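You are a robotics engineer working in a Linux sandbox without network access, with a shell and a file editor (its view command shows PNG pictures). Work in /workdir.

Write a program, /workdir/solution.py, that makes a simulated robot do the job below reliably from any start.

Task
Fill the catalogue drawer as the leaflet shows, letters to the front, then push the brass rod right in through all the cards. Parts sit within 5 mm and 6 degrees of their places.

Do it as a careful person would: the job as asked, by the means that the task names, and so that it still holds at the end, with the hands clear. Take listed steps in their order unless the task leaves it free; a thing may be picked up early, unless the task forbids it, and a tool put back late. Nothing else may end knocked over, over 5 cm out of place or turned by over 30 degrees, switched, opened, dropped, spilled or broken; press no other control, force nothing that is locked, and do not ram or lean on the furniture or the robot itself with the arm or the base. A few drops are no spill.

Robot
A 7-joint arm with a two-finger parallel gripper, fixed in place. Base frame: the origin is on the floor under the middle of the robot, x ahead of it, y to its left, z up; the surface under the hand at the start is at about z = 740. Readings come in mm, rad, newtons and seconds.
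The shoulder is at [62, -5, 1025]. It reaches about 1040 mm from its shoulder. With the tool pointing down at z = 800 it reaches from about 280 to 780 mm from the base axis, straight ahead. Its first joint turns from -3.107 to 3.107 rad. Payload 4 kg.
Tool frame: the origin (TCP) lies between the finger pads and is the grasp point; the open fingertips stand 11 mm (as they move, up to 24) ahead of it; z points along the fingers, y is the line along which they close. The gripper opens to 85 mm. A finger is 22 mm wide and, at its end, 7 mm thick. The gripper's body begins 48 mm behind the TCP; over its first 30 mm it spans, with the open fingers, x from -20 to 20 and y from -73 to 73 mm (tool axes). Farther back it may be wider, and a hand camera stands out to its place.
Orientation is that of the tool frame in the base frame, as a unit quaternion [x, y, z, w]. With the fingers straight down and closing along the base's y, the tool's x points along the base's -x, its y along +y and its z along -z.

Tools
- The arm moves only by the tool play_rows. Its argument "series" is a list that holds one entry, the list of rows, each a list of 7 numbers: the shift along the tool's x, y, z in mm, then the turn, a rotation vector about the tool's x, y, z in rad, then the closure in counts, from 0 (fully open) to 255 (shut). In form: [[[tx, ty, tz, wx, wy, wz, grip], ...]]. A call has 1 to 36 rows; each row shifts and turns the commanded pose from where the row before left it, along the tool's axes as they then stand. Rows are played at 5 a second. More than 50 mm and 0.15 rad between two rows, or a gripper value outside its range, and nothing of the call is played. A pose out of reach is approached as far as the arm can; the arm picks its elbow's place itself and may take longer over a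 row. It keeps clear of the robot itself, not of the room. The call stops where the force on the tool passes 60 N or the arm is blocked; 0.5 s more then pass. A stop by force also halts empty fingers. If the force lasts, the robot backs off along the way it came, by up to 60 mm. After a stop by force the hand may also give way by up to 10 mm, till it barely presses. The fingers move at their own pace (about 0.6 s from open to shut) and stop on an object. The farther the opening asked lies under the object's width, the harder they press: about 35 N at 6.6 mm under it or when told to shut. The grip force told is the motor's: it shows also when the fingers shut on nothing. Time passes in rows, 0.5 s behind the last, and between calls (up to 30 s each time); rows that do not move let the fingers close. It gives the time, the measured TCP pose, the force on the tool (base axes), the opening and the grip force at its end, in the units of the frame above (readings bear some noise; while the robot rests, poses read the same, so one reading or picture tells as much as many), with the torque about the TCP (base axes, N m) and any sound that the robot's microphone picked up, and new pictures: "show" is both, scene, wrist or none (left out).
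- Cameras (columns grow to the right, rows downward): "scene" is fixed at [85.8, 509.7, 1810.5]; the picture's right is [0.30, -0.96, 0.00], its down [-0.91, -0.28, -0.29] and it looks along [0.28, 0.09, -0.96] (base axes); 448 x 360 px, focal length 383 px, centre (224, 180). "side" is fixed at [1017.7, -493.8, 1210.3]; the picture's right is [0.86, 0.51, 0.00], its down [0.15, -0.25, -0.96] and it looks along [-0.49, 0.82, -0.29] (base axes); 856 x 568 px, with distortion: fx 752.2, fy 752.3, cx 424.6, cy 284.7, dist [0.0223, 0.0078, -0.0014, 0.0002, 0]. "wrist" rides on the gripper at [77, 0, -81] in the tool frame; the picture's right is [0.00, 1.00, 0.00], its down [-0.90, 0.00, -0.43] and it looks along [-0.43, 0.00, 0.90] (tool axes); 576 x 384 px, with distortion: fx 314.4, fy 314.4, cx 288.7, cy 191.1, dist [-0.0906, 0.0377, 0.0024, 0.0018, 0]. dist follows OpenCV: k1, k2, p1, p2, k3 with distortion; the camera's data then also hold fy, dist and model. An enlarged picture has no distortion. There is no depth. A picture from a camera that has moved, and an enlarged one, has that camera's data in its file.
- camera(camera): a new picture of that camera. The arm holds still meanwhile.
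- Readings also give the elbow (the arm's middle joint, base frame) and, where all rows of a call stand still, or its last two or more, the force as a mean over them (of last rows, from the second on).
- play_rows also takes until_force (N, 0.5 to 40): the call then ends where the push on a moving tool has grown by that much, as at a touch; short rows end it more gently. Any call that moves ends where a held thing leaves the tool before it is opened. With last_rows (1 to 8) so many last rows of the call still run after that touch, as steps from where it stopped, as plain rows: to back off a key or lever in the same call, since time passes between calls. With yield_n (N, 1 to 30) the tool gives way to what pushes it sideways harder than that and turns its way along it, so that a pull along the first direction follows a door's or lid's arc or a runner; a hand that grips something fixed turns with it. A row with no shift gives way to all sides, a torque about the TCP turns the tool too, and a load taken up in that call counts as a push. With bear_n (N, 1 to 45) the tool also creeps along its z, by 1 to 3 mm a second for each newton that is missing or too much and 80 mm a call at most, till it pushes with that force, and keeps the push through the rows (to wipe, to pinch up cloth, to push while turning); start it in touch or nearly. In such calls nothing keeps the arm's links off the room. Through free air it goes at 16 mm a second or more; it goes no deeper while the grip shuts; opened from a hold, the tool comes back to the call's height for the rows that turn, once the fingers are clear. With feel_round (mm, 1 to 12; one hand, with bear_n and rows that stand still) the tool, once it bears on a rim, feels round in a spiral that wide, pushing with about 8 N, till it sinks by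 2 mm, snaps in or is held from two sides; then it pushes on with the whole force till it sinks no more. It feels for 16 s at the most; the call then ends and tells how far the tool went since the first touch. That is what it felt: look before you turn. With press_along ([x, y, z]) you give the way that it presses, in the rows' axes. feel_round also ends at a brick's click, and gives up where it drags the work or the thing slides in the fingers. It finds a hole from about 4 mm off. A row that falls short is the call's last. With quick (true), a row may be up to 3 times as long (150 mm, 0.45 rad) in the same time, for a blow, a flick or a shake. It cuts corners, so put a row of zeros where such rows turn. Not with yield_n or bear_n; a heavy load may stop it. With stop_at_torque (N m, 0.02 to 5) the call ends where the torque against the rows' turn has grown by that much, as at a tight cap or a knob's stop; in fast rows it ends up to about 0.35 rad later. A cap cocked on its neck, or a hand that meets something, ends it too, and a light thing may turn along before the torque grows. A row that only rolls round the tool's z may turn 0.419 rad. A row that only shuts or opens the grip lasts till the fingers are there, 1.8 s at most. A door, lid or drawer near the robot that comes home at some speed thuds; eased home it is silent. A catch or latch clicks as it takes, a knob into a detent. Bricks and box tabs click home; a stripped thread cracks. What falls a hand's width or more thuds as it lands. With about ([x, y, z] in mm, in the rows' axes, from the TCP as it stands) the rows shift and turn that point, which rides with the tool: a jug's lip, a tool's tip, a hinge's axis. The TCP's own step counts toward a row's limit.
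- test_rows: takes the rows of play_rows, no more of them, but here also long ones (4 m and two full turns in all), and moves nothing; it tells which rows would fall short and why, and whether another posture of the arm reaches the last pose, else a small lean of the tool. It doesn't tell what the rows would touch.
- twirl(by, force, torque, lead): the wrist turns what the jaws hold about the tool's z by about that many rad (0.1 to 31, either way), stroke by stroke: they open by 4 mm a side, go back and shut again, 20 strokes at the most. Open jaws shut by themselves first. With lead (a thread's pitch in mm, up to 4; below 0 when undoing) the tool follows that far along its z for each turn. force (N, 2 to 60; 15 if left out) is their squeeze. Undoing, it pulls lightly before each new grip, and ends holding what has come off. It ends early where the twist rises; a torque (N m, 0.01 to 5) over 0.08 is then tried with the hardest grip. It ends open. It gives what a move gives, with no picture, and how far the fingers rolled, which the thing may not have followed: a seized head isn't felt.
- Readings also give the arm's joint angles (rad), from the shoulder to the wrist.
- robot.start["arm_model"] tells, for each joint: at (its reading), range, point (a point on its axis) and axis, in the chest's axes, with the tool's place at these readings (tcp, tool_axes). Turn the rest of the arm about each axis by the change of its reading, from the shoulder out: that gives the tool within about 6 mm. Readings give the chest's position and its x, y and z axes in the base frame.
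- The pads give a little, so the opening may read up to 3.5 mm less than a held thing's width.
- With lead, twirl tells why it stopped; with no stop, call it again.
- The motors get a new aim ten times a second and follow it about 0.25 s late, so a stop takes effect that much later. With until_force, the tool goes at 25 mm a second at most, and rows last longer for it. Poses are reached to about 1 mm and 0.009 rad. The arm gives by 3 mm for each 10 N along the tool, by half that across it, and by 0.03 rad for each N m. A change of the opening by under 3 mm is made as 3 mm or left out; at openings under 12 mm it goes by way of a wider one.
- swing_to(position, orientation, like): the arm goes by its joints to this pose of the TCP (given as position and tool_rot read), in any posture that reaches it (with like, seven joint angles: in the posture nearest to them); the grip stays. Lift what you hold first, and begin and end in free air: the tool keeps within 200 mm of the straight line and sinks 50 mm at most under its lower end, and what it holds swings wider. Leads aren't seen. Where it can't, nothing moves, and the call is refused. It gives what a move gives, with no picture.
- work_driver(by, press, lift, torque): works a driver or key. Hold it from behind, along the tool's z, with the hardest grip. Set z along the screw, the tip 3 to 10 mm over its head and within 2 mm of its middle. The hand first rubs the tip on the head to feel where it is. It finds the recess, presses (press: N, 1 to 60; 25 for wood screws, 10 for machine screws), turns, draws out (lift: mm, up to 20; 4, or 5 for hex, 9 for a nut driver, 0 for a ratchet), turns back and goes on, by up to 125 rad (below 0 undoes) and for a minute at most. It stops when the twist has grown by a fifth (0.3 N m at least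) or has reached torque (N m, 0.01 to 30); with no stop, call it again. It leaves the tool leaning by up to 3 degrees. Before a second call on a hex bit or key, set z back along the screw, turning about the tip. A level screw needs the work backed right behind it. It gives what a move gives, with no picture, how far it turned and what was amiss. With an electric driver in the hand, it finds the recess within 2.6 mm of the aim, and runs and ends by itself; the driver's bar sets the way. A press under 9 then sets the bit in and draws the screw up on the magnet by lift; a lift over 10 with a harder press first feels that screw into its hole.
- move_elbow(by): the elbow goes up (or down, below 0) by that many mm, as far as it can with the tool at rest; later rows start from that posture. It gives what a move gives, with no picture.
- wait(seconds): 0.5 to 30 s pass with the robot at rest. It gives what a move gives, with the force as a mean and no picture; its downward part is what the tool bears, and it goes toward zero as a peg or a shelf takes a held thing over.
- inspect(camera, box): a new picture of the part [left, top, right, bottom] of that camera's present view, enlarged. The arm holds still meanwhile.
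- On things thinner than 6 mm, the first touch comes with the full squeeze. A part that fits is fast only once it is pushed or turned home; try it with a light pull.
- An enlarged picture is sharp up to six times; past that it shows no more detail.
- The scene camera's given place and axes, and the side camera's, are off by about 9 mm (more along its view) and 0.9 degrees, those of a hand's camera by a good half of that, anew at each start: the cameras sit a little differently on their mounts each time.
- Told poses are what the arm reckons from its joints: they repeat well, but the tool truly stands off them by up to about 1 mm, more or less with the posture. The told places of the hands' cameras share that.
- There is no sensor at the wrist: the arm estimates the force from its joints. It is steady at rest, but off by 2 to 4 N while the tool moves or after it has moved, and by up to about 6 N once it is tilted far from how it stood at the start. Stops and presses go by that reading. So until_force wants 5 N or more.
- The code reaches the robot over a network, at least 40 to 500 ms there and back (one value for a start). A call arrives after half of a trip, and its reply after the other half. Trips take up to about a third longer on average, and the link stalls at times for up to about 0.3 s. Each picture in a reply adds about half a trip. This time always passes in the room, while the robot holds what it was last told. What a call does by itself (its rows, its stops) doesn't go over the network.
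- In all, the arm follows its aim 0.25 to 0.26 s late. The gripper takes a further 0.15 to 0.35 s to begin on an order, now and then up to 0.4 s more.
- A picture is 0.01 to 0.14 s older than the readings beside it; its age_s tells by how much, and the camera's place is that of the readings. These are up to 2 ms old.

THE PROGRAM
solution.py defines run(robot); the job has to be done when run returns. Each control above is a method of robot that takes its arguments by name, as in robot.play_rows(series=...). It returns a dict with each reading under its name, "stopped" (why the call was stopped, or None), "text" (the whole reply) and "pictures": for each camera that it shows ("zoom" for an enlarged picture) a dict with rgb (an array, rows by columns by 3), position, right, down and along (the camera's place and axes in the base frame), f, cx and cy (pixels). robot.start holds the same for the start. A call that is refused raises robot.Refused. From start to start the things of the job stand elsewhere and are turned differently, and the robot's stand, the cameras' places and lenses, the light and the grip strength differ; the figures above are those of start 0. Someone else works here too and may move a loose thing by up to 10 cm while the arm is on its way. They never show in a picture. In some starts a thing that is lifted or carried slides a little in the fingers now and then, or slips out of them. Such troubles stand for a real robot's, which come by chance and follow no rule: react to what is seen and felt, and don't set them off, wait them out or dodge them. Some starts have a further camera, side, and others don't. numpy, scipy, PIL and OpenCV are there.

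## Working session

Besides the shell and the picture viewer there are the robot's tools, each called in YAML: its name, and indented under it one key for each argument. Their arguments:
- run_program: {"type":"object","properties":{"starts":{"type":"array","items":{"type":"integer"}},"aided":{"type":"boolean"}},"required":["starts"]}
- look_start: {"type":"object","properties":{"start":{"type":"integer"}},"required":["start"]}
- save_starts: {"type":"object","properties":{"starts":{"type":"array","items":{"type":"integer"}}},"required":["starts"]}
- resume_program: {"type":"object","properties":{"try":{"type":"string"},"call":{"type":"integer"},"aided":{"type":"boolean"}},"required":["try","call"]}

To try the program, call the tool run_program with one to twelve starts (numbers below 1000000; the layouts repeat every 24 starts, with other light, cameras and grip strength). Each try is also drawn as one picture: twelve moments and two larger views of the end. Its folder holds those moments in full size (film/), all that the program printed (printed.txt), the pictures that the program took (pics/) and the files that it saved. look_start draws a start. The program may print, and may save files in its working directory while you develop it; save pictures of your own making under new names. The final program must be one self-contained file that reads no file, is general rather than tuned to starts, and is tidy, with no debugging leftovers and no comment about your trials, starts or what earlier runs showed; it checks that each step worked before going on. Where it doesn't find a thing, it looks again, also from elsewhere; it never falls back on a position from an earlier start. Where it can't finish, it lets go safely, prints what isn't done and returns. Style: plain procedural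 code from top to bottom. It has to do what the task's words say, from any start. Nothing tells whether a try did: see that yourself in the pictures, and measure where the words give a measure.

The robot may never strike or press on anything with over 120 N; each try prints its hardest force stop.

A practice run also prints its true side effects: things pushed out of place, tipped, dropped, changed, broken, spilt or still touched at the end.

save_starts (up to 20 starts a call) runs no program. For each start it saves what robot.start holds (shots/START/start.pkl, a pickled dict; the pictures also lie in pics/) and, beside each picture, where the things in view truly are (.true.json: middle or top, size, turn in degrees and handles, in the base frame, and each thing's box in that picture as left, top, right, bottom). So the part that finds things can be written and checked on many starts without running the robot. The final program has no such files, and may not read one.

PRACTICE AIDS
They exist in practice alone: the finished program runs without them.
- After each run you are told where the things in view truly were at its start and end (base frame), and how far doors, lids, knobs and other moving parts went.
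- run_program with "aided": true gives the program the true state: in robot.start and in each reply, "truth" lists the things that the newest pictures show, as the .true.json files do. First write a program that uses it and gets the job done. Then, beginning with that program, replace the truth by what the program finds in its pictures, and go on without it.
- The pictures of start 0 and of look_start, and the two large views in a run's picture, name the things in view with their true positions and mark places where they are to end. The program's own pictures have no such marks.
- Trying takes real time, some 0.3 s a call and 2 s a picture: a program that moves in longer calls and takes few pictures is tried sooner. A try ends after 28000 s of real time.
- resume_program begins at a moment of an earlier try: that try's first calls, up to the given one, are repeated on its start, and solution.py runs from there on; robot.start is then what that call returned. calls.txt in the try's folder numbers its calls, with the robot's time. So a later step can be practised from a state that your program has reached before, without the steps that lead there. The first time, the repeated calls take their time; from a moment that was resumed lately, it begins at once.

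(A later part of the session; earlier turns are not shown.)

run_program:
  starts: [70,71,72,73,74,75,76,77,78,79,80,81]

```text
start 70: the program ran to its end; ended at 715 s after 361 calls; force stops 0; side effects: none; picture: runs/028_start70/film.png
truly, at the start (base frame, mm): catalogue drawer middle [321.0, 507.0, 789.0], turned -48.0 degrees; red card pack middle [400.0, 248.0, 797.0], turned -44.0 degrees; yellow card pack middle [46.0, 510.0, 797.0], turned -45.0 degrees; green card pack middle [452.0, 302.0, 797.0], turned -44.0 degrees; blue card pack middle [152.0, 616.0, 797.0], turned -45.0 degrees; pink card pack middle [348.0, 193.0, 797.0], turned -44.0 degrees; grey card pack middle [99.0, 563.0, 797.0], turned -45.0 degrees; follower block middle [-10.0, 727.0, 790.0], turned 57.0 degrees; brass rod middle [519.0, 190.0, 768.0], turned -44.0 degrees; card and rod board middle [429.0, 220.0, 756.0], turned -44.0 degrees
truly, at the end (base frame, mm): catalogue drawer middle [337.0, 516.0, 789.0], turned -47.0 degrees; red card pack middle [285.0, 469.0, 793.0], turned -47.0 degrees; yellow card pack middle [302.0, 485.0, 793.0], turned -47.0 degrees; green card pack middle [318.0, 500.0, 793.0], turned -47.0 degrees; blue card pack middle [334.0, 515.0, 793.0], turned -47.0 degrees; pink card pack middle [352.0, 529.0, 793.0], turned -47.0 degrees; grey card pack middle [367.0, 545.0, 793.0], turned -47.0 degrees; follower block middle [388.0, 563.0, 798.0], turned -47.0 degrees; brass rod middle [327.0, 506.0, 758.0], turned -48.0 degrees; card board middle [71.0, 591.0, 755.0], turned -45.0 degrees; card and rod board middle [429.0, 220.0, 756.0], turned -44.0 degrees; catalogue leaflet middle [452.0, 734.0, 873.0], turned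 -47.0 degrees
The drawer is filled and the rod is home.

start 71: the program ran to its end; ended at 652 s after 350 calls; force stops 0; side effects: none; picture: runs/028_start71/film.png
truly, at the start (base frame, mm): catalogue drawer middle [323.0, 566.0, 789.0], turned -35.0 degrees; red card pack middle [398.0, 320.0, 797.0], turned -44.0 degrees; yellow card pack middle [42.0, 576.0, 797.0], turned -44.0 degrees; green card pack middle [450.0, 374.0, 797.0], turned -44.0 degrees; blue card pack middle [147.0, 683.0, 797.0], turned -44.0 degrees; pink card pack middle [345.0, 267.0, 797.0], turned -44.0 degrees; grey card pack middle [94.0, 629.0, 797.0], turned -44.0 degrees; follower block middle [136.0, 786.0, 790.0], turned 135.0 degrees; brass rod middle [516.0, 261.0, 768.0], turned -44.0 degrees; card and rod board middle [426.0, 292.0, 756.0], turned -44.0 degrees
truly, at the end (base frame, mm): catalogue drawer middle [342.0, 581.0, 789.0], turned -40.0 degrees; red card pack middle [297.0, 528.0, 793.0], turned -40.0 degrees; yellow card pack middle [311.0, 544.0, 793.0], turned -40.0 degrees; green card pack middle [326.0, 562.0, 793.0], turned -40.0 degrees; blue card pack middle [340.0, 579.0, 793.0], turned -40.0 degrees; pink card pack middle [354.0, 596.0, 793.0], turned -40.0 degrees; grey card pack middle [368.0, 613.0, 793.0], turned -40.0 degrees; follower block middle [385.0, 634.0, 798.0], turned -40.0 degrees; brass rod middle [332.0, 570.0, 758.0], turned -40.0 degrees; card and rod board middle [426.0, 292.0, 756.0], turned -44.0 degrees; card board middle [65.0, 657.0, 755.0], turned -44.0 degrees; catalogue leaflet middle [489.0, 780.0, 873.0], turned -48.0 degrees
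The drawer is filled and the rod is home.

start 72: the program ran to its end; ended at 841 s after 368 calls; force stops 0; side effects: none; picture: runs/028_start72/film.png
truly, at the start (base frame, mm): catalogue drawer middle [443.0, 554.0, 789.0], turned 154.0 degrees; red card pack middle [589.0, 354.0, 797.0], turned -41.0 degrees; yellow card pack middle [204.0, 614.0, 797.0], turned -47.0 degrees; green card pack middle [638.0, 411.0, 797.0], turned -41.0 degrees; blue card pack middle [314.0, 717.0, 797.0], turned -47.0 degrees; pink card pack middle [540.0, 297.0, 797.0], turned -41.0 degrees; grey card pack middle [259.0, 666.0, 797.0], turned -47.0 degrees; follower block middle [91.0, 819.0, 755.0], turned 30.0 degrees; brass rod middle [710.0, 303.0, 768.0], turned -41.0 degrees; card board middle [232.0, 695.0, 755.0], turned -47.0 degrees
truly, at the end (base frame, mm): catalogue drawer middle [544.0, 583.0, 789.0], turned -46.0 degrees; red card pack middle [494.0, 535.0, 793.0], turned -46.0 degrees; yellow card pack middle [509.0, 551.0, 793.0], turned -46.0 degrees; green card pack middle [526.0, 567.0, 793.0], turned -46.0 degrees; blue card pack middle [542.0, 581.0, 793.0], turned -46.0 degrees; pink card pack middle [558.0, 597.0, 793.0], turned -46.0 degrees; grey card pack middle [574.0, 612.0, 793.0], turned -46.0 degrees; follower block middle [592.0, 630.0, 798.0], turned -46.0 degrees; brass rod middle [534.0, 573.0, 758.0], turned -46.0 degrees; card and rod board middle [619.0, 328.0, 756.0], turned -41.0 degrees; card board middle [232.0, 695.0, 755.0], turned -47.0 degrees; catalogue leaflet middle [675.0, 784.0, 873.0], turned -36.0 degrees
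The drawer is filled and the rod is home.

start 73: the program ran to its end; ended at 974 s after 487 calls; force stops 1, the hardest at 60 N; side effects: none; picture: runs/028_start73/film.png
truly, at the start (base frame, mm): catalogue drawer middle [499.0, 464.0, 789.0], turned -63.0 degrees; red card pack middle [583.0, 225.0, 797.0], turned -48.0 degrees; yellow card pack middle [223.0, 475.0, 797.0], turned -45.0 degrees; green card pack middle [639.0, 275.0, 797.0], turned -48.0 degrees; blue card pack middle [329.0, 581.0, 797.0], turned -45.0 degrees; pink card pack middle [528.0, 175.0, 797.0], turned -48.0 degrees; grey card pack middle [276.0, 528.0, 797.0], turned -45.0 degrees; follower block middle [123.0, 668.0, 790.0], turned -154.0 degrees; brass rod middle [698.0, 159.0, 768.0], turned -48.0 degrees; card board middle [247.0, 556.0, 755.0], turned -45.0 degrees; card and rod board middle [610.0, 195.0, 756.0], turned -48.0 degrees
truly, at the end (base frame, mm): catalogue drawer middle [517.0, 447.0, 789.0], turned -58.0 degrees; red card pack middle [458.0, 411.0, 793.0], turned -58.0 degrees; yellow card pack middle [476.0, 423.0, 793.0], turned -58.0 degrees; green card pack middle [497.0, 436.0, 793.0], turned -58.0 degrees; blue card pack middle [516.0, 448.0, 793.0], turned -58.0 degrees; pink card pack middle [535.0, 459.0, 793.0], turned -58.0 degrees; grey card pack middle [553.0, 471.0, 793.0], turned -58.0 degrees; follower block middle [576.0, 484.0, 798.0], turned 122.0 degrees; brass rod middle [505.0, 439.0, 758.0], turned -59.0 degrees; card board middle [247.0, 556.0, 755.0], turned -45.0 degrees; card and rod board middle [610.0, 196.0, 756.0], turned -48.0 degrees; catalogue leaflet middle [752.0, 563.0, 873.0], turned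 -45.0 degrees
The drawer is filled and the rod is home.

start 74: the program ran to its end; ended at 718 s after 350 calls; force stops 0; side effects: none; picture: runs/028_start74/film.png
truly, at the start (base frame, mm): catalogue drawer middle [343.0, 582.0, 789.0], turned -50.0 degrees; red card pack middle [403.0, 320.0, 797.0], turned -45.0 degrees; yellow card pack middle [20.0, 587.0, 797.0], turned -56.0 degrees; green card pack middle [456.0, 373.0, 797.0], turned -45.0 degrees; blue card pack middle [144.0, 671.0, 797.0], turned -56.0 degrees; pink card pack middle [350.0, 267.0, 797.0], turned -45.0 degrees; grey card pack middle [82.0, 629.0, 797.0], turned -56.0 degrees; follower block middle [68.0, 800.0, 802.0], turned -11.0 degrees; brass rod middle [520.0, 259.0, 768.0], turned -45.0 degrees
truly, at the end (base frame, mm): catalogue drawer middle [350.0, 591.0, 789.0], turned -40.0 degrees; red card pack middle [305.0, 538.0, 793.0], turned -40.0 degrees; yellow card pack middle [319.0, 555.0, 793.0], turned -40.0 degrees; green card pack middle [334.0, 573.0, 793.0], turned -40.0 degrees; blue card pack middle [349.0, 589.0, 793.0], turned -40.0 degrees; pink card pack middle [362.0, 607.0, 793.0], turned -40.0 degrees; grey card pack middle [377.0, 623.0, 793.0], turned -40.0 degrees; follower block middle [393.0, 644.0, 798.0], turned 140.0 degrees; brass rod middle [340.0, 580.0, 758.0], turned -39.0 degrees; card and rod board middle [431.0, 291.0, 756.0], turned -45.0 degrees; card board middle [59.0, 662.0, 755.0], turned -56.0 degrees; catalogue leaflet middle [554.0, 728.0, 873.0], turned -48.0 degrees
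The drawer is filled and the rod is home.

start 75: the program ran to its end; ended at 806 s after 366 calls; force stops 0; side effects: none; picture: runs/028_start75/film.png
truly, at the start (base frame, mm): catalogue drawer middle [429.0, 578.0, 789.0], turned -48.0 degrees; red card pack middle [471.0, 312.0, 797.0], turned -33.0 degrees; yellow card pack middle [111.0, 571.0, 797.0], turned -45.0 degrees; green card pack middle [511.0, 375.0, 797.0], turned -33.0 degrees; blue card pack middle [217.0, 676.0, 797.0], turned -45.0 degrees; pink card pack middle [430.0, 249.0, 797.0], turned -33.0 degrees; grey card pack middle [164.0, 624.0, 797.0], turned -45.0 degrees; follower block middle [135.0, 756.0, 802.0], turned -151.0 degrees; brass rod middle [598.0, 278.0, 768.0], turned -33.0 degrees
truly, at the end (base frame, mm): catalogue drawer middle [436.0, 592.0, 789.0], turned -46.0 degrees; red card pack middle [386.0, 544.0, 793.0], turned -46.0 degrees; yellow card pack middle [401.0, 560.0, 793.0], turned -46.0 degrees; green card pack middle [418.0, 575.0, 793.0], turned -46.0 degrees; blue card pack middle [433.0, 591.0, 793.0], turned -46.0 degrees; pink card pack middle [449.0, 606.0, 793.0], turned -46.0 degrees; grey card pack middle [466.0, 620.0, 793.0], turned -46.0 degrees; follower block middle [485.0, 638.0, 798.0], turned -46.0 degrees; brass rod middle [425.0, 582.0, 758.0], turned -46.0 degrees; card board middle [136.0, 652.0, 755.0], turned -45.0 degrees; card and rod board middle [505.0, 290.0, 756.0], turned -33.0 degrees; catalogue leaflet middle [606.0, 756.0, 873.0], turned -45.0 degrees
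The drawer is filled and the rod is home.

start 76: the program ran to its end; ended at 647 s after 320 calls; force stops 0; side effects: none; picture: runs/028_start76/film.png
truly, at the start (base frame, mm): catalogue drawer middle [431.0, 453.0, 789.0], turned -17.0 degrees; red card pack middle [515.0, 210.0, 797.0], turned -42.0 degrees; yellow card pack middle [143.0, 485.0, 797.0], turned -44.0 degrees; green card pack middle [565.0, 266.0, 797.0], turned -42.0 degrees; blue card pack middle [247.0, 593.0, 797.0], turned -44.0 degrees; pink card pack middle [465.0, 154.0, 797.0], turned -42.0 degrees; grey card pack middle [195.0, 539.0, 797.0], turned -44.0 degrees; follower block middle [69.0, 594.0, 802.0], turned -158.0 degrees; brass rod middle [635.0, 156.0, 768.0], turned -42.0 degrees; card board middle [166.0, 566.0, 755.0], turned -44.0 degrees
truly, at the end (base frame, mm): catalogue drawer middle [504.0, 477.0, 789.0], turned -57.0 degrees; red card pack middle [446.0, 440.0, 793.0], turned -57.0 degrees; yellow card pack middle [464.0, 452.0, 793.0], turned -57.0 degrees; green card pack middle [483.0, 464.0, 793.0], turned -57.0 degrees; blue card pack middle [501.0, 477.0, 793.0], turned -57.0 degrees; pink card pack middle [520.0, 488.0, 793.0], turned -57.0 degrees; grey card pack middle [539.0, 500.0, 793.0], turned -57.0 degrees; follower block middle [561.0, 513.0, 798.0], turned 123.0 degrees; brass rod middle [492.0, 470.0, 758.0], turned -57.0 degrees; card board middle [166.0, 566.0, 755.0], turned -44.0 degrees; card and rod board middle [545.0, 183.0, 756.0], turned -42.0 degrees; catalogue leaflet middle [699.0, 589.0, 873.0], turned -39.0 degrees
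The drawer is filled and the rod is home.

start 77: the program ran to its end; ended at 353 s after 153 calls; force stops 0; side effects: none; picture: runs/028_start77/film.png
truly, at the start (base frame, mm): catalogue drawer middle [461.0, 462.0, 789.0], turned -38.0 degrees; red card pack middle [507.0, 208.0, 797.0], turned -42.0 degrees; yellow card pack middle [132.0, 485.0, 797.0], turned -57.0 degrees; green card pack middle [557.0, 264.0, 797.0], turned -42.0 degrees; blue card pack middle [258.0, 566.0, 797.0], turned -57.0 degrees; pink card pack middle [457.0, 151.0, 797.0], turned -42.0 degrees; grey card pack middle [195.0, 526.0, 797.0], turned -57.0 degrees; follower block middle [110.0, 728.0, 790.0], turned 79.0 degrees; brass rod middle [628.0, 154.0, 768.0], turned -42.0 degrees; card board middle [173.0, 559.0, 755.0], turned -57.0 degrees
truly, at the end (base frame, mm): catalogue drawer middle [419.0, 431.0, 789.0], turned -56.0 degrees; red card pack middle [361.0, 392.0, 793.0], turned -56.0 degrees; yellow card pack middle [380.0, 404.0, 793.0], turned -56.0 degrees; green card pack middle [398.0, 416.0, 793.0], turned -56.0 degrees; blue card pack middle [236.0, 550.0, 792.0], turned -57.0 degrees; pink card pack middle [457.0, 151.0, 797.0], turned -42.0 degrees; grey card pack middle [189.0, 522.0, 799.0], turned -57.0 degrees; follower block middle [110.0, 728.0, 790.0], turned 79.0 degrees; brass rod middle [628.0, 154.0, 768.0], turned -42.0 degrees; card board middle [173.0, 559.0, 755.0], turned -57.0 degrees
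Stopped: the blue lies where the hand cannot take it. Not in place: blue, pink, grey, follower, rod

start 78: the program ran to its end; ended at 1374 s after 556 calls; force stops 0; side effects: cat rod on the floor; picture: runs/028_start78/film.png
truly, at the start (base frame, mm): catalogue drawer middle [345.0, 427.0, 789.0], turned -45.0 degrees; red card pack middle [438.0, 231.0, 797.0], turned -34.0 degrees; yellow card pack middle [50.0, 476.0, 797.0], turned -46.0 degrees; green card pack middle [480.0, 293.0, 797.0], turned -34.0 degrees; blue card pack middle [157.0, 581.0, 797.0], turned -46.0 degrees; pink card pack middle [396.0, 168.0, 797.0], turned -34.0 degrees; grey card pack middle [103.0, 528.0, 797.0], turned -46.0 degrees; follower block middle [-38.0, 529.0, 802.0], turned 39.0 degrees; brass rod middle [565.0, 194.0, 768.0], turned -34.0 degrees; card and rod board middle [471.0, 208.0, 756.0], turned -34.0 degrees
truly, at the end (base frame, mm): catalogue drawer middle [340.0, 442.0, 789.0], turned -61.0 degrees; red card pack middle [278.0, 410.0, 793.0], turned -61.0 degrees; yellow card pack middle [299.0, 421.0, 793.0], turned -61.0 degrees; green card pack middle [318.0, 432.0, 793.0], turned -61.0 degrees; blue card pack middle [338.0, 442.0, 793.0], turned -61.0 degrees; pink card pack middle [358.0, 453.0, 793.0], turned -62.0 degrees; grey card pack middle [377.0, 464.0, 793.0], turned -62.0 degrees; follower block middle [401.0, 474.0, 798.0], turned -62.0 degrees; brass rod middle [-187.0, 233.0, 30.0], turned 82.0 degrees; card and rod board middle [471.0, 209.0, 756.0], turned -34.0 degrees
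Stopped: the rod was not found. Not in place: rod

start 79: the program ran to its end; ended at 639 s after 314 calls; force stops 0; side effects: none; picture: runs/028_start79/film.png
truly, at the start (base frame, mm): catalogue drawer middle [537.0, 457.0, 789.0], turned -61.0 degrees; red card pack middle [575.0, 212.0, 797.0], turned -44.0 degrees; yellow card pack middle [207.0, 462.0, 797.0], turned -44.0 degrees; green card pack middle [627.0, 266.0, 797.0], turned -44.0 degrees; blue card pack middle [311.0, 570.0, 797.0], turned -44.0 degrees; pink card pack middle [522.0, 158.0, 797.0], turned -44.0 degrees; grey card pack middle [259.0, 516.0, 797.0], turned -44.0 degrees; follower block middle [128.0, 597.0, 802.0], turned -146.0 degrees; brass rod middle [693.0, 153.0, 768.0], turned -44.0 degrees; card and rod board middle [603.0, 184.0, 756.0], turned -44.0 degrees
truly, at the end (base frame, mm): catalogue drawer middle [505.0, 495.0, 789.0], turned -28.0 degrees; red card pack middle [471.0, 434.0, 793.0], turned -28.0 degrees; yellow card pack middle [481.0, 454.0, 793.0], turned -28.0 degrees; green card pack middle [492.0, 475.0, 793.0], turned -28.0 degrees; blue card pack middle [503.0, 494.0, 793.0], turned -28.0 degrees; pink card pack middle [514.0, 513.0, 793.0], turned -28.0 degrees; grey card pack middle [524.0, 532.0, 793.0], turned -28.0 degrees; follower block middle [536.0, 556.0, 798.0], turned -28.0 degrees; brass rod middle [498.0, 482.0, 758.0], turned -28.0 degrees; card and rod board middle [603.0, 184.0, 756.0], turned -44.0 degrees; card board middle [230.0, 543.0, 755.0], turned -44.0 degrees; catalogue leaflet middle [749.0, 597.0, 873.0], turned -48.0 degrees
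The drawer is filled and the rod is home.

start 80: the program ran to its end; ended at 684 s after 336 calls; force stops 0; side effects: none; picture: runs/028_start80/film.png
truly, at the start (base frame, mm): catalogue drawer middle [428.0, 372.0, 789.0], turned -124.0 degrees; red card pack middle [519.0, 142.0, 797.0], turned -49.0 degrees; yellow card pack middle [152.0, 404.0, 797.0], turned -45.0 degrees; green card pack middle [576.0, 192.0, 797.0], turned -49.0 degrees; blue card pack middle [258.0, 510.0, 797.0], turned -45.0 degrees; pink card pack middle [462.0, 93.0, 797.0], turned -49.0 degrees; grey card pack middle [205.0, 457.0, 797.0], turned -45.0 degrees; follower block middle [192.0, 622.0, 802.0], turned 21.0 degrees; brass rod middle [632.0, 74.0, 768.0], turned -49.0 degrees; card board middle [177.0, 485.0, 755.0], turned -45.0 degrees; card and rod board middle [545.0, 112.0, 756.0], turned -49.0 degrees; catalogue leaflet middle [584.0, 630.0, 873.0], turned -36.0 degrees
truly, at the end (base frame, mm): catalogue drawer middle [496.0, 386.0, 789.0], turned -67.0 degrees; red card pack middle [431.0, 360.0, 793.0], turned -67.0 degrees; yellow card pack middle [451.0, 368.0, 793.0], turned -67.0 degrees; green card pack middle [474.0, 377.0, 793.0], turned -67.0 degrees; blue card pack middle [494.0, 385.0, 793.0], turned -67.0 degrees; pink card pack middle [514.0, 394.0, 793.0], turned -67.0 degrees; grey card pack middle [535.0, 402.0, 793.0], turned -67.0 degrees; follower block middle [559.0, 412.0, 798.0], turned 113.0 degrees; brass rod middle [482.0, 381.0, 758.0], turned -67.0 degrees; card board middle [177.0, 485.0, 755.0], turned -45.0 degrees; card and rod board middle [545.0, 112.0, 756.0], turned -49.0 degrees; catalogue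 leaflet middle [584.0, 630.0, 873.0], turned -36.0 degrees
The drawer is filled and the rod is home.

start 81: the program ran to its end; ended at 998 s after 497 calls; force stops 0; side effects: none; picture: runs/028_start81/film.png
truly, at the start (base frame, mm): catalogue drawer middle [395.0, 503.0, 789.0], turned -21.0 degrees; red card pack middle [479.0, 247.0, 797.0], turned -44.0 degrees; yellow card pack middle [113.0, 517.0, 797.0], turned -38.0 degrees; green card pack middle [531.0, 302.0, 797.0], turned -44.0 degrees; blue card pack middle [206.0, 635.0, 797.0], turned -38.0 degrees; pink card pack middle [427.0, 193.0, 797.0], turned -44.0 degrees; grey card pack middle [159.0, 576.0, 797.0], turned -38.0 degrees; follower block middle [-93.0, 635.0, 755.0], turned 80.0 degrees; brass rod middle [598.0, 190.0, 768.0], turned -44.0 degrees; card board middle [128.0, 601.0, 755.0], turned -38.0 degrees
truly, at the end (base frame, mm): catalogue drawer middle [423.0, 497.0, 789.0], turned -51.0 degrees; red card pack middle [368.0, 453.0, 793.0], turned -51.0 degrees; yellow card pack middle [386.0, 467.0, 793.0], turned -51.0 degrees; green card pack middle [404.0, 482.0, 793.0], turned -51.0 degrees; blue card pack middle [421.0, 496.0, 793.0], turned -51.0 degrees; pink card pack middle [438.0, 510.0, 793.0], turned -51.0 degrees; grey card pack middle [455.0, 524.0, 793.0], turned -51.0 degrees; follower block middle [476.0, 539.0, 798.0], turned 129.0 degrees; brass rod middle [411.0, 488.0, 758.0], turned -51.0 degrees; card board middle [128.0, 601.0, 755.0], turned -38.0 degrees; card and rod board middle [508.0, 220.0, 756.0], turned -44.0 degrees; catalogue leaflet middle [616.0, 664.0, 873.0], turned -37.0 degrees
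The drawer is filled and the rod is home.
```

```bash
cd /workdir; N=40 python dev/an.py 028_start77 028_start78 028_start73
```

```text
== 028_start77
  [31] move short row 4 the held thing left the tool; ([200.6, -72.9, -20.8], [-0.3, 0.2, 1]) [0.1, -0.1, -0.1] [1.23, 0.76, -
  [31] ODD dropped blue [258.9, 565, 951] 306.8
  [34] near blue 0.18 ([226, 544, 740], -57.0)
  [34] near best blue 0.65 ([268, 571, 768], [0, 0.87, 0.5])
== 028_start78
  [44] in hand grey 0.74 ([0.9, 0.2, -23.3], [0, -0.8, 0])
  [49] move short row 3 the held thing left the tool; ([-0.2, -0.5, -0.1], [-0, -0.1, -0.2]) [0, 1.3, 1] [1.52, 0.68, -0.0
  [49] ODD dropped follower [-34, 531.2, 881.5] 487.6
  [50] swing not possible 0 it found no way there; nothing moved [108.8, 31.3, 0, 75.4, 16.1, 70.8, -83.1]
  [50] swing not possible 0.2 it found no way there; nothing moved [98.7, 31.3, 0, 75.4, 16.1, 70.8, -83.1]
  [51] swing not possible 0 it found no way there; nothing moved [96, 21.6, 0, 92.1, -2.1, 62.2, -154.4]
  [52] near follower 0.85 ([-28, 523, 752], 41.0)
  [52] near best follower 0.85 ([-28, 523, 752], [0, 0, 1])
  [56] in hand follower 0.57 ([1.4, -6.9, -4], [-5.4, -2.7, 0.2])
  [63] wide rod False [(0.52, [565, 196, 768]), (-0.04, [590, 172, 768]), (-0.05, [-117, 803, 768])]
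  [66] near rod 0.56 ([566, 197, 768], -34.0)
  [66] near best rod 0.56 ([566, 197, 768], [0, 0, 1])
  [72] swing not possible 0 it found no way there; nothing moved [112.8, 9.9, 0, 133.2, 54.6, 48, -126.5]
  [72] move short None ([11.9, 15.1, 9.1], [-2.1, 0, 2.9]) [-0.6, -1.3, -1.5] [0.93, 1.02, -1.78, 2.3, 1.24, 1.97, -2.78]
  [72] swing not possible 0 it found no way there; nothing moved [112.8, 9.9, 0, 133.2, 54.6, 48, -126.5]
  [72] move short None ([12.1, 15.3, 8.9], [-2.3, -0.1, 3.2]) [0.6, -2.4, 0] [0.91, 0.94, -1.73, 2.3, 1.24, 1.87, -2.74]
  [75] near rod -0.06 ([209, 367, 768], -61.0)
  [75] near best rod 0.46 ([201, 372, 752], [0, 0.05, 1])
  [78] there drawer [0.41, 0.84] (0.95, 96, 12.0) ([-0, 14.6, -0], [0, 0, 0.3])
  [81] rod tip [-1.1, -30.9] [0.2, -21.6]
  [81] ODD rod laid down True
  [84] near rod -0.48 ([137, 316, 768], 42.0)
  [84] near best rod 0.08 ([131, 443, 750], [0, 0, 1])
  [89] wide rod False [(0.16, [-136, 785, 768]), (-0.03, [-163, 781, 768]), (-0.15, [734, 532, 768])]
  [92] near rod -0.42 ([-152, 779, 768], 137.0)
  [92] near best rod -0.3 ([-155, 791, 755], [0, -0.06, 1])
  [92] wide rod True [(0.16, [-136, 785, 768]), (-0.15, [734, 532, 768]), (-0.22, [708, 565, 768])]
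  [95] wide rod False [(0.26, [463, 863, 768]), (0.25, [498, 875, 768]), (0.22, [514, 879, 768])]
  [98] near rod 0 None
  [98] near best rod 0 None
  [98] wide rod True [(0.26, [463, 863, 768]), (0.25, [500, 881, 757]), (0.23, [476, 889, 745])]
  [101] wide rod False [(-0.28, [651, 592, 768]), (-0.31, [645, 782, 768]), (-0.32, [923, 574, 768])]
  [101] wide rod True [(-0.27, [933, 588, 745]), (-0.3, [738, 542, 757]), (-0.32, [656, 602, 745])]
  [104] near rod 0 None
  [104] near best rod 0 None
  [107] near rod -0.45 ([40, 432, 768], 41.0)
  [107] near best rod -0.04 ([131, 446, 745], [0, 0, 1])
  [110] near rod 0 None
  [110] near best rod -0.16 ([345, 217, 839], [0, 0.32, 0.95])
  [113] near rod -0.24 ([29, 431, 768], 39.0)
== 028_start73
  [49] move short row 5 the held thing left the tool; ([13.6, -386.7, -17.4], [12.7, -1.3, -71.9]) [-0.5, -0.9, 0.7] [1.35, 0.82
  [49] ODD dropped follower [174.2, 636.7, 984.5] 439.7
  [52] near follower 0.84 ([37, 646, 755], 13.0)
  [52] near best follower 0.84 ([37, 646, 755], [-0, -1, 0])
  [55] near follower 0.89 ([38, 647, 755], 13.0)
  [55] near best follower 0.89 ([38, 647, 755], [-0, -1, 0])
  [55] grip follower cost 4.2 25.2 inf open 85.0 lean 30.0 rest ([23, 739, 802], [-0.3, -1, 0])
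  [57] swing not possible 0 it found no way there; nothing moved [70, 63.6, 0, 46.9, -60.2, 84, 110.2]
  [57] swing not possible 0.2 it found no way there; nothing moved [66.1, 63.6, 0, 46.9, -60.2, 84, 110.2]
  [57] swing not possible 0.4 it found no way there; nothing moved [62.1, 63.6, 0, 46.9, -60.2, 84, 110.2]
  [57] swing not possible 0.7 it found no way there; nothing moved [56.2, 63.6, 0, 46.9, -60.2, 84, 110.2]
  [58] grip follower cost 5.0 9.3 inf open 58.0 lean 35.0 rest ([62, 680, 740], [0, 0, 1])
  [58] swing not possible 0 it found no way there; nothing moved [104, 31.6, 0, 95.3, 38.1, 26.7, 120.6]
  [59] there follower [0.01, 0.05] (0.09, 13, 3.3) ([-0, 26.9, -17.2], [2, -0, -0])
  [62] near follower 0.82 ([-32, 664, 755], 53.0)
  [62] near best follower 0.82 ([-32, 664, 755], [-0, -1, 0])
  [65] near follower 0.9 ([-32, 664, 755], 53.0)
  [65] near best follower 0.9 ([-32, 664, 755], [0, -1, 0])
  [65] grip follower cost 10.0 21.4 inf open 85.0 lean 40.0 rest ([375, 703, 802], [0.5, -0.9, 0])
  [65] swing not possible 0 it found no way there; nothing moved [124, 40.6, 0, 81.4, 48.4, 54.5, -99.4]
  [65] swing not possible 0.2 it found no way there; nothing moved [109.3, 40.6, 0, 81.4, 48.4, 54.5, -99.4]
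  [67] swing not possible 0 it found no way there; nothing moved [78.7, 39.4, 0, 74, 56, 44, 97]
  [67] swing not possible 0.2 it found no way there; nothing moved [73, 39.4, 0, 74, 56, 44, 97]
  [67] swing not possible 0.4 it found no way there; nothing moved [67.4, 39.4, 0, 74, 56, 44, 97]
  [67] swing not possible 0.7 it found no way there; nothing moved [58.8, 39.4, 0, 74, 56, 44, 97]
  [67] move short row 18 the held thing left the tool; ([-2, 51.1, -130.2], [-2, 4.2, 39.7]) [0.3, -2.3, 0.9] [1.23, 0.74, -
  [67] ODD dropped follower [265.4, 658.6, 981.2] 638.7
  [70] near follower 0.9 ([386, 847, 755], 48.0)
  [70] near best follower 0.9 ([386, 847, 755], [-0, -1, 0])
  [73] near follower 0.88 ([386, 847, 755], 48.0)
  [73] near best follower 0.88 ([386, 847, 755], [-0, -1, 0])
  [73] grip follower cost 3.4 19.3 inf open 85.0 lean 45.0 rest ([447, 667, 802], [0.5, -0.9, 0])
  [75] swing not possible 0 it found no way there; nothing moved [68.5, 39.3, 0, 70.2, 42.4, 40.7, 116]
  [75] swing not possible 0.2 it found no way there; nothing moved [64.8, 39.3, 0, 70.2, 42.4, 40.7, 116]
  [75] swing not possible 0.4 it found no way there; nothing moved [61.2, 39.3, 0, 70.2, 42.4, 40.7, 116]
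  [75] swing not possible 0.7 it found no way there; nothing moved [55.8, 39.3, 0, 70.2, 42.4, 40.7, 116]
  [76] grip follower cost 2.8 6.8 inf open 58.0 lean 50.0 rest ([449, 595, 740], [0, 0, 1])
  [78] swing not possible 0 it found no way there; nothing moved [41.9, 44.4, 0, 64.7, -42.4, 58.2, 82.2]
  [78] swing not possible 0.2 it found no way there; nothing moved [43.6, 44.4, 0, 64.7, -42.4, 58.2, 82.2]
  [78] swing not possible 0.4 it found no way there; nothing moved [45.3, 44.4, 0, 64.7, -42.4, 58.2, 82.2]
```

View /workdir/runs/028_start77/film.png

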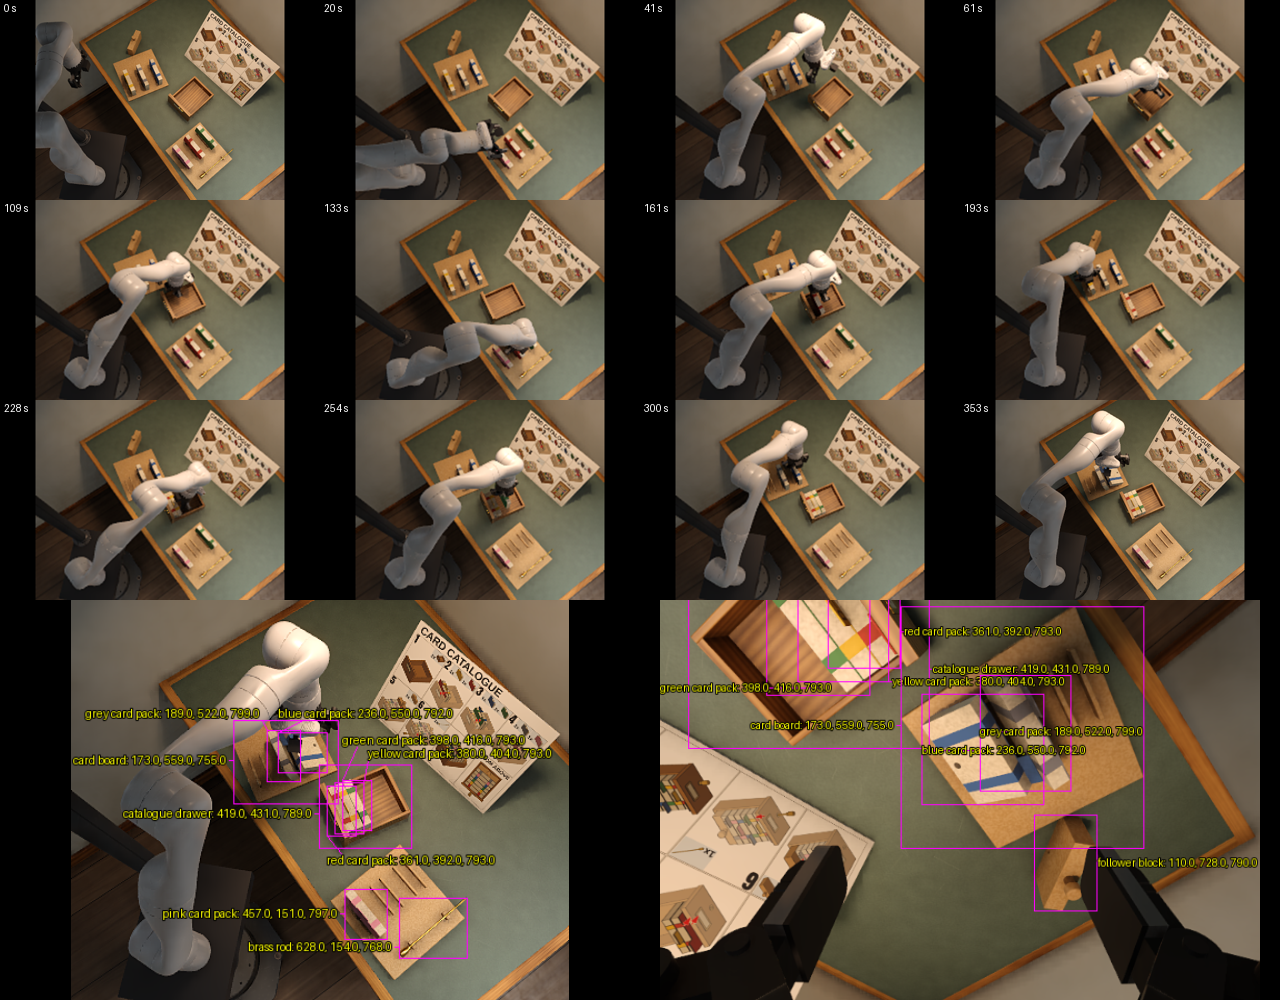

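View /workdir/runs/028_start78/film.png

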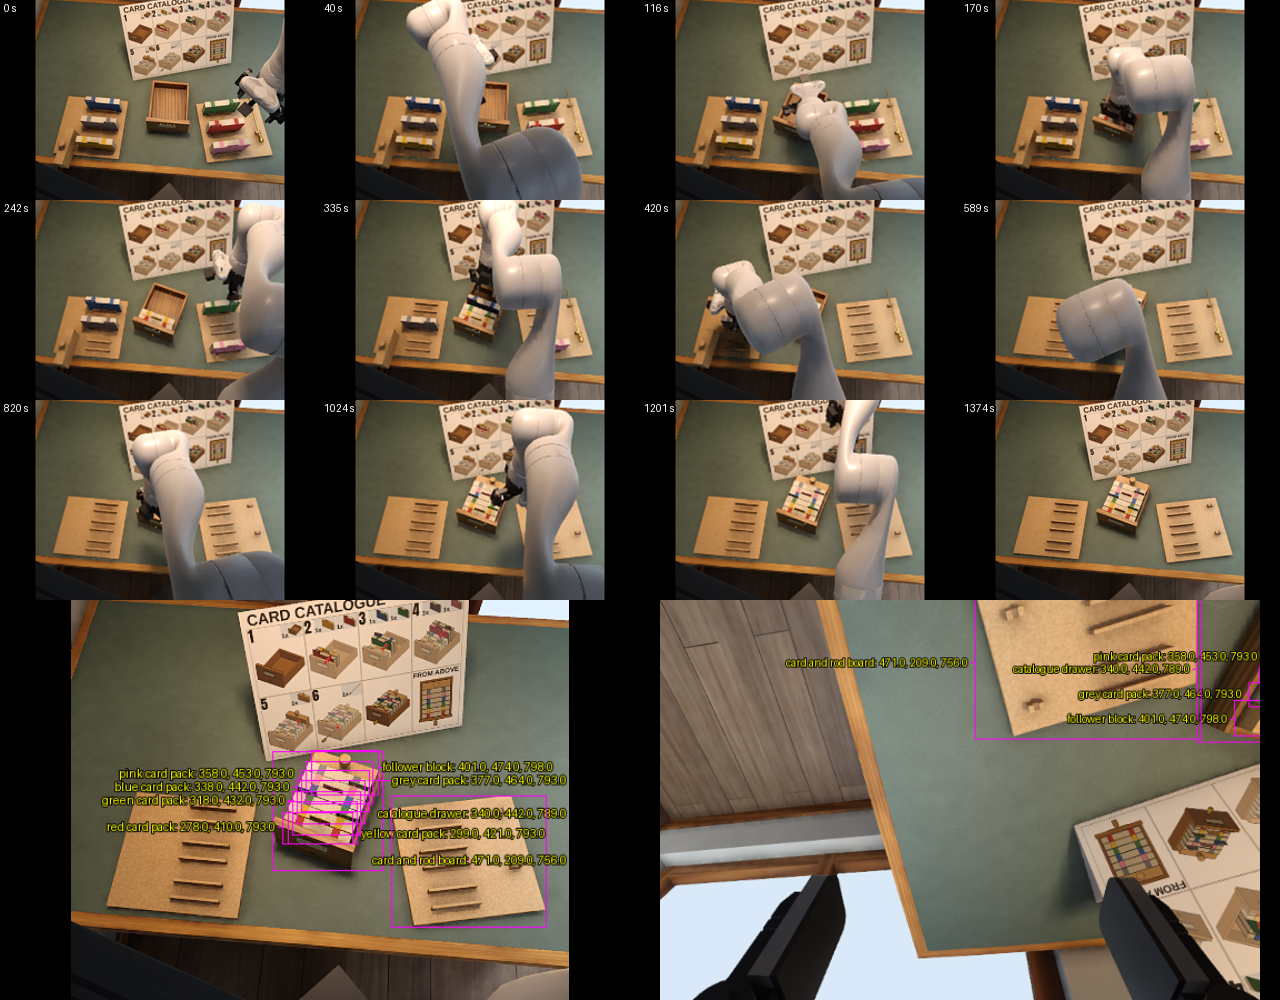

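```bash
cd /workdir && sed -n '/STATE rod/,/\[84\]/p' runs/028_start78/log.txt | cut -c1-220; awk '$1>600 && $1<790' runs/028_start78/trace.txt | cut -c1-170
```

```text
[57] STATE rod time 583.1
[57] slide back 20
[58]   there drawer [0.82, 0.82] (0.86, 236, 12.0) ([-1.1, -1.8, -0.0], [-0.0, 0.0, 0.4])
[63]   wide rod False [(0.52, [565.0, 196.0, 768.0]), (-0.04, [590.0, 172.0, 768.0]), (-0.05, [-117.0, 803.0, 768.0])]
[66]   near rod 0.56 ([566.0, 197.0, 768.0], -34.0)
[66]   near best rod 0.56 ([566.0, 197.0, 768.0], [0.0, 0.0, 1.0])
[67]   there rod [0.6, 0.58] (0.68, 67, 1.0) ([0.2, 0.5, -0.0], [0.0, 0.0, 0.1])
[68]   there rod [0.78, 0.75] (0.89, 67, 12.0) ([-0.1, -1.5, -0.0], [0.0, -0.0, -0.1])
[68]   took rod 4.8 ([0.1, -0.4, 0.2], [-0.0, 0.0, 0.0])
[69]   there drawer [0.83, 0.83] (0.92, 115, 12.0) ([0.1, 0.1, -0.0], [-0.0, 0.0, -0.2])
[72]   shaft [[-1.4, -1.4, -1.4, -1.4, -1.4, -1.4, -1.4, -1.4, -1.4, -1.4, -1.4, -1.5, -1.5, -1.5, -1.5], [42.0, 45.2, 48.2, 51.1, 54.0, 56.9, 62.0, 65.0, 68.0, 71.0, 74.0, 82.0, 85.0, 88.1, 91.1], [0.0, 0.6, 0.6, 0.5, -
[72]   rod tip [-1.5, 0.0] [-0.1, 0.0]
[72]   rod entry 0 -1.3
[72]   rod at 30 -0.2
[72]   rod at 48 -0.9
[72]   rod at 66 0.8
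[72]   swing not possible 0 it found no way there; nothing moved [112.8, 9.9, 0.0, 133.2, 54.6, 48.0, -126.5]
[72]    move short None ([11.9, 15.1, 9.1], [-2.1, 0.0, 2.9]) [-0.6, -1.3, -1.5] [0.93, 1.02, -1.78, 2.3, 1.24, 1.97, -2.78]
[72]   swing not possible 0 it found no way there; nothing moved [112.8, 9.9, 0.0, 133.2, 54.6, 48.0, -126.5]
[72]    move short None ([12.1, 15.3, 8.9], [-2.3, -0.1, 3.2]) [0.6, -2.4, 0.0] [0.91, 0.94, -1.73, 2.3, 1.24, 1.87, -2.74]
[75]   there drawer [0.84, 0.84] (0.85, 738, 0.5) ([0.1, 0.2, -0.0], [0.0, 0.0, 0.0])
[75]   near rod -0.06 ([209.0, 367.0, 768.0], -61.0)
[75]   near best rod 0.46 ([201.0, 372.0, 752.0], [0.0, 0.05, 1.0])
[76]   there rod [0.45, 0.43] (0.57, 36, 1.0) ([2.1, -0.1, 0.1], [0.0, 0.0, 0.3])
[77]   there rod [0.63, 0.74] (0.94, 44, 12.0) ([0.3, -5.0, 0.3], [-0.0, -0.0, -0.1])
[77]   took rod 4.8 ([-0.0, 0.4, 0.8], [-0.0, 0.3, 0.1])
[78]   there drawer [0.41, 0.84] (0.95, 96, 12.0) ([-0.0, 14.6, -0.0], [0.0, 0.0, 0.3])
[81]   shaft [[-1.4, -1.4, -1.4, -1.4, -1.4, -1.3, -1.3, -1.3, -1.3, -1.3, -1.3, -1.3, -1.3, -1.3, -1.2], [39.4, 41.9, 44.7, 47.8, 50.8, 53.7, 58.8, 61.8, 65.0, 68.1, 71.3, 80.6, 84.1, 87.8, 91.6], [-5.3, -6.6, -7.5, -7.
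[81]   rod tip [-1.1, -30.9] [0.2, -21.6]
[81] ODD rod laid down True
[84]   near rod -0.48 ([137.0, 316.0, 768.0], 42.0)
600.5 sw 2 st 352 q [0.98, 0.24, -0.04, 2.18, 0.02, 0.19, -0.0] p [303.0, 396.0, 930.0] w 84.4 F [-0.8, -2.0, 1.1]  
602.1 sw 1 st 358 q [0.97, 0.22, -0.04, 2.16, 0.01, 0.24, -0.0] p [303.0, 396.0, 941.0] w 84.9 F [-1.6, 0.1, -0.4]  
611.0 sw 1 st 529 q [1.27, 0.1, -0.05, 1.55, 0.0, 1.49, 2.79] p [148.0, 342.0, 1107.0] w 84.4 F [0.8, 0.3, 1.7]  
612.0 sw 1 st 529 q [1.27, 0.1, -0.05, 1.55, 0.0, 1.49, 2.79] p [148.0, 343.0, 1107.0] w 84.9 F [0.4, 0.1, 1.5]  
614.8 sw -2 st 528 q [0.8, 0.1, 0.29, 1.56, -0.03, 1.49, 2.83] p [362.0, 186.0, 1106.0] w 84.9 F [0.1, 1.9, 0.1]  
616.2 sw -1 st 528 q [0.81, 0.1, 0.29, 1.56, -0.03, 1.49, 2.83] p [362.0, 187.0, 1107.0] w 84.9 F [0.1, 1.8, 0.1]  
625.3 sw 1 st 339 q [0.44, -0.25, 0.01, 2.22, -0.02, 0.38, 0.02] p [428.0, 173.0, 1093.0] w 84.4 F [-1.1, -1.3, 1.5]  
626.3 sw 1 st 339 q [0.44, -0.25, 0.01, 2.22, -0.02, 0.38, 0.03] p [428.0, 173.0, 1093.0] w 84.4 F [-1.2, -1.5, 1.5]  
629.0 sw -3 st 340 q [0.76, -0.25, -0.13, 2.21, -0.16, 0.39, 0.17] p [298.0, 329.0, 1093.0] w 84.9 F [-3.3, -2.1, -0.3]  
631.8 sw -7 st 339 q [1.1, -0.26, -0.25, 2.22, -0.32, 0.4, 0.33] p [109.0, 402.0, 1094.0] w 84.9 F [-1.6, 0.2, 0.4]  
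637.3 sw -6 st 339 q [1.1, -0.26, -0.24, 2.22, -0.33, 0.4, 0.34] p [110.0, 402.0, 1094.0] w 84.4 F [-1.4, 0.3, 0.8]  
641.0 sw 2 st 613 q [0.48, 0.69, -0.01, 1.18, 0.04, 1.29, 1.1] p [564.0, 252.0, 948.0] w 84.9 F [0.3, 0.3, 2.2]  
642.0 sw 2 st 612 q [0.48, 0.69, -0.01, 1.18, 0.04, 1.29, 1.1] p [563.0, 252.0, 949.0] w 84.9 F [0.4, 0.4, 2.3]  
643.4 sw 2 st 612 q [0.48, 0.69, -0.01, 1.18, 0.04, 1.29, 1.1] p [563.0, 252.0, 948.0] w 84.9 F [0.3, 0.4, 2.4]  
650.6 sw 1 st 612 q [0.26, 0.69, 0.02, 1.18, -0.05, 1.3, -1.09] p [601.0, 154.0, 948.0] w 84.9 F [1.8, 0.6, 1.1]  
651.6 sw 1 st 613 q [0.26, 0.69, 0.01, 1.18, -0.05, 1.29, -1.09] p [601.0, 154.0, 948.0] w 84.9 F [2.0, 0.5, 1.2]  
653.1 sw 1 st 612 q [0.26, 0.69, 0.01, 1.18, -0.05, 1.29, -1.09] p [601.0, 154.0, 948.0] w 84.9 F [1.9, 0.6, 1.3]  
658.6 sw 0 st 515 q [0.33, 0.45, 0.04, 1.61, -0.06, 1.01, -2.68] p [518.0, 156.0, 947.0] w 84.9 F [0.2, 1.2, 1.5]  
659.6 sw 0 st 515 q [0.33, 0.45, 0.04, 1.61, -0.06, 1.01, -2.69] p [518.0, 156.0, 946.0] w 84.9 F [0.3, 2.1, 1.4]  
663.1 sw 0 st 515 q [0.33, 0.45, 0.04, 1.61, -0.06, 1.01, -2.69] p [518.0, 156.0, 947.0] w 26.0 F [0.4, 2.0, 1.4]  
673.9 sw 2 st 546 q [0.3, 0.55, -0.01, 1.48, -0.13, 0.99, 0.74] p [567.0, 197.0, 941.0] w 26.0 F [-0.8, 1.3, -0.8]  
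674.9 sw 2 st 532 q [0.3, 0.59, -0.02, 1.53, -0.13, 0.89, 0.75] p [566.0, 198.0, 906.0] w 26.0 F [1.0, -1.8, 1.1]  
676.8 sw 2 st 521 q [0.31, 0.72, -0.03, 1.58, -0.13, 0.71, 0.75] p [574.0, 210.0, 825.0] w 26.0 F [-1.1, -1.8, 0.9]  
678.3 sw 2 st 520 q [0.3, 0.73, -0.03, 1.59, -0.13, 0.7, 0.75] p [574.0, 209.0, 823.0] w 26.0 F [-1.2, -1.9, 1.5]  
680.9 sw 3 st 513 q [0.3, 0.8, -0.04, 1.61, -0.13, 0.6, 0.76] p [573.0, 209.0, 781.0] w 26.0 F [1.6, -0.3, 2.9]  
682.6 sw 3 st 512 q [0.3, 0.8, -0.04, 1.61, -0.14, 0.6, 0.76] p [573.0, 209.0, 781.0] w 4.8 F [1.5, -0.8, 2.7]  
684.2 sw 3 st 516 q [0.3, 0.75, -0.04, 1.6, -0.13, 0.65, 0.75] p [573.0, 209.0, 806.0] w 4.8 F [3.4, -0.7, -0.7]  
687.9 sw -1 st 397 q [1.44, 0.25, 0.11, 2.04, 0.15, 0.75, -0.94] p [182.0, 360.0, 923.0] w 4.8 F [-0.1, -3.2, 0.6]  
690.9 sw -3 st 332 q [1.55, 0.46, 0.14, 2.25, 0.24, 0.34, -1.16] p [148.0, 342.0, 812.0] w 4.8 F [0.0, 1.1, 1.0]  
692.9 sw -4 st 324 q [1.57, 0.54, 0.17, 2.27, 0.25, 0.24, -1.18] p [148.0, 341.0, 784.0] w 4.8 F [0.6, 0.1, 3.1]  
696.0 sw -4 st 327 q [1.54, 0.58, 0.17, 2.27, 0.26, 0.2, -1.17] p [157.0, 345.0, 772.0] w 4.8 F [-1.4, -0.3, 0.3]  
697.8 sw -3 st 336 q [1.48, 0.59, 0.14, 2.24, 0.26, 0.22, -1.13] p [171.0, 352.0, 772.0] w 4.8 F [0.9, -1.9, -0.1]  
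699.6 sw -2 st 350 q [1.4, 0.6, 0.1, 2.19, 0.26, 0.25, -1.08] p [189.0, 361.0, 772.0] w 4.8 F [-0.7, -1.2, 1.8]  
701.5 sw -2 st 362 q [1.35, 0.61, 0.08, 2.15, 0.26, 0.27, -1.04] p [204.0, 370.0, 772.0] w 4.8 F [0.2, -1.3, -0.8]  
703.3 sw -2 st 375 q [1.32, 0.62, 0.08, 2.11, 0.27, 0.3, -1.02] p [220.0, 378.0, 773.0] w 4.8 F [-1.6, -1.7, -1.9]  
705.3 sw -2 st 375 q [1.32, 0.62, 0.08, 2.11, 0.27, 0.3, -1.02] p [220.0, 378.0, 773.0] w 28.1 F [-1.7, -1.7, -1.3]  
706.7 sw 1 st 383 q [1.27, 0.52, 0.01, 2.08, 0.28, 0.44, -1.02] p [220.0, 378.0, 818.0] w 28.1 F [0.5, -0.4, 2.1]  
708.8 sw 2 st 429 q [1.21, 0.28, -0.06, 1.92, 0.19, 0.83, -0.9] p [220.0, 377.0, 941.0] w 85.1 F [-1.2, 0.6, -0.9]  
713.8 sw 1 st 309 q [1.72, 0.18, -0.04, 2.32, 0.96, 0.84, -2.2] p [188.0, 312.0, 942.0] w 85.1 F [-1.0, -0.7, 0.9]  
719.4 sw 73 st 307 q [0.93, 1.02, -1.78, 2.3, 1.24, 1.97, -2.78] p [147.0, 324.0, 942.0] w 85.1 F [-0.6, -1.3, -1.5]  
720.4 sw 73 st 306 q [0.93, 1.02, -1.79, 2.3, 1.24, 1.97, -2.78] p [147.0, 324.0, 942.0] w 85.1 F [-0.5, -1.3, -1.5]  
726.5 sw 2 st 308 q [1.69, 0.18, -0.09, 2.32, 0.97, 0.85, -2.21] p [188.0, 312.0, 943.0] w 85.1 F [-1.5, -0.4, 1.1]  
732.1 sw 67 st 308 q [0.91, 0.94, -1.73, 2.3, 1.24, 1.87, -2.74] p [147.0, 324.0, 943.0] w 85.1 F [0.6, -2.4, 0.0]  
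733.1 sw 67 st 308 q [0.9, 0.94, -1.73, 2.3, 1.24, 1.87, -2.74] p [147.0, 324.0, 942.0] w 85.1 F [0.7, -2.4, -0.1]  
744.9 sw 1 st 511 q [1.37, 0.36, -0.02, 1.62, 0.05, 1.18, 1.01] p [150.0, 420.0, 983.0] w 85.1 F [1.8, -0.7, 1.5]  
745.9 sw 1 st 511 q [1.37, 0.36, -0.02, 1.62, 0.05, 1.18, 1.01] p [150.0, 420.0, 984.0] w 85.1 F [1.8, -0.7, 1.5]  
747.3 sw 1 st 511 q [1.37, 0.36, -0.02, 1.62, 0.05, 1.18, 1.01] p [150.0, 420.0, 984.0] w 85.1 F [1.8, -0.8, 1.5]  
754.1 sw 1 st 511 q [1.01, 0.36, 0.01, 1.62, -0.04, 1.18, -1.0] p [280.0, 370.0, 984.0] w 85.1 F [0.8, 0.3, 1.2]  
755.1 sw 1 st 511 q [1.01, 0.36, 0.01, 1.62, -0.04, 1.18, -1.0] p [280.0, 370.0, 984.0] w 85.1 F [0.8, 0.4, 1.3]  
756.6 sw 1 st 511 q [1.01, 0.36, 0.01, 1.62, -0.04, 1.18, -1.0] p [280.0, 370.0, 984.0] w 85.1 F [0.8, 0.3, 1.2]  
762.3 sw 1 st 400 q [1.08, 0.07, 0.01, 2.02, -0.04, 0.99, -2.64] p [204.0, 289.0, 981.0] w 85.1 F [1.0, -0.4, 1.1]  
763.2 sw 1 st 400 q [1.08, 0.07, 0.01, 2.02, -0.04, 0.99, -2.64] p [204.0, 289.0, 981.0] w 85.1 F [1.0, -0.5, 1.0]  
773.5 sw 1 st 400 q [1.08, 0.07, 0.01, 2.02, -0.04, 0.99, -2.64] p [204.0, 289.0, 981.0] w 25.5 F [0.8, -0.3, 1.3]  
779.8 sw 2 st 446 q [1.19, 0.31, -0.05, 1.86, 0.09, 0.92, -0.81] p [208.0, 376.0, 940.0] w 25.5 F [0.2, -0.9, 3.9]  
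780.8 sw 1 st 430 q [1.22, 0.36, -0.01, 1.92, 0.08, 0.81, -0.8] p [209.0, 376.0, 906.0] w 25.5 F [-0.1, -0.6, 1.1]  
782.7 sw 1 st 403 q [1.22, 0.54, 0.0, 2.01, 0.1, 0.54, -0.82] p [216.0, 377.0, 817.0] w 25.5 F [1.4, -0.3, 1.6]  
784.2 sw 1 st 397 q [1.23, 0.53, 0.0, 2.03, 0.11, 0.52, -0.83] p [212.0, 374.0, 815.0] w 25.5 F [1.7, 0.0, 1.3]  
786.8 sw 0 st 390 q [1.24, 0.63, 0.02, 2.06, 0.11, 0.4, -0.84] p [212.0, 375.0, 773.0] w 25.5 F [-0.7, 0.8, 3.2]  
788.3 sw 0 st 387 q [1.25, 0.63, 0.03, 2.07, 0.12, 0.38, -0.85] p [212.0, 374.0, 772.0] w 4.8 F [-1.5, 1.1, 2.5]  
789.9 sw 1 st 394 q [1.23, 0.58, 0.01, 2.04, 0.1, 0.47, -0.83] p [211.0, 375.0, 796.0] w 4.8 F [1.3, -1.1, -7.6]  
```

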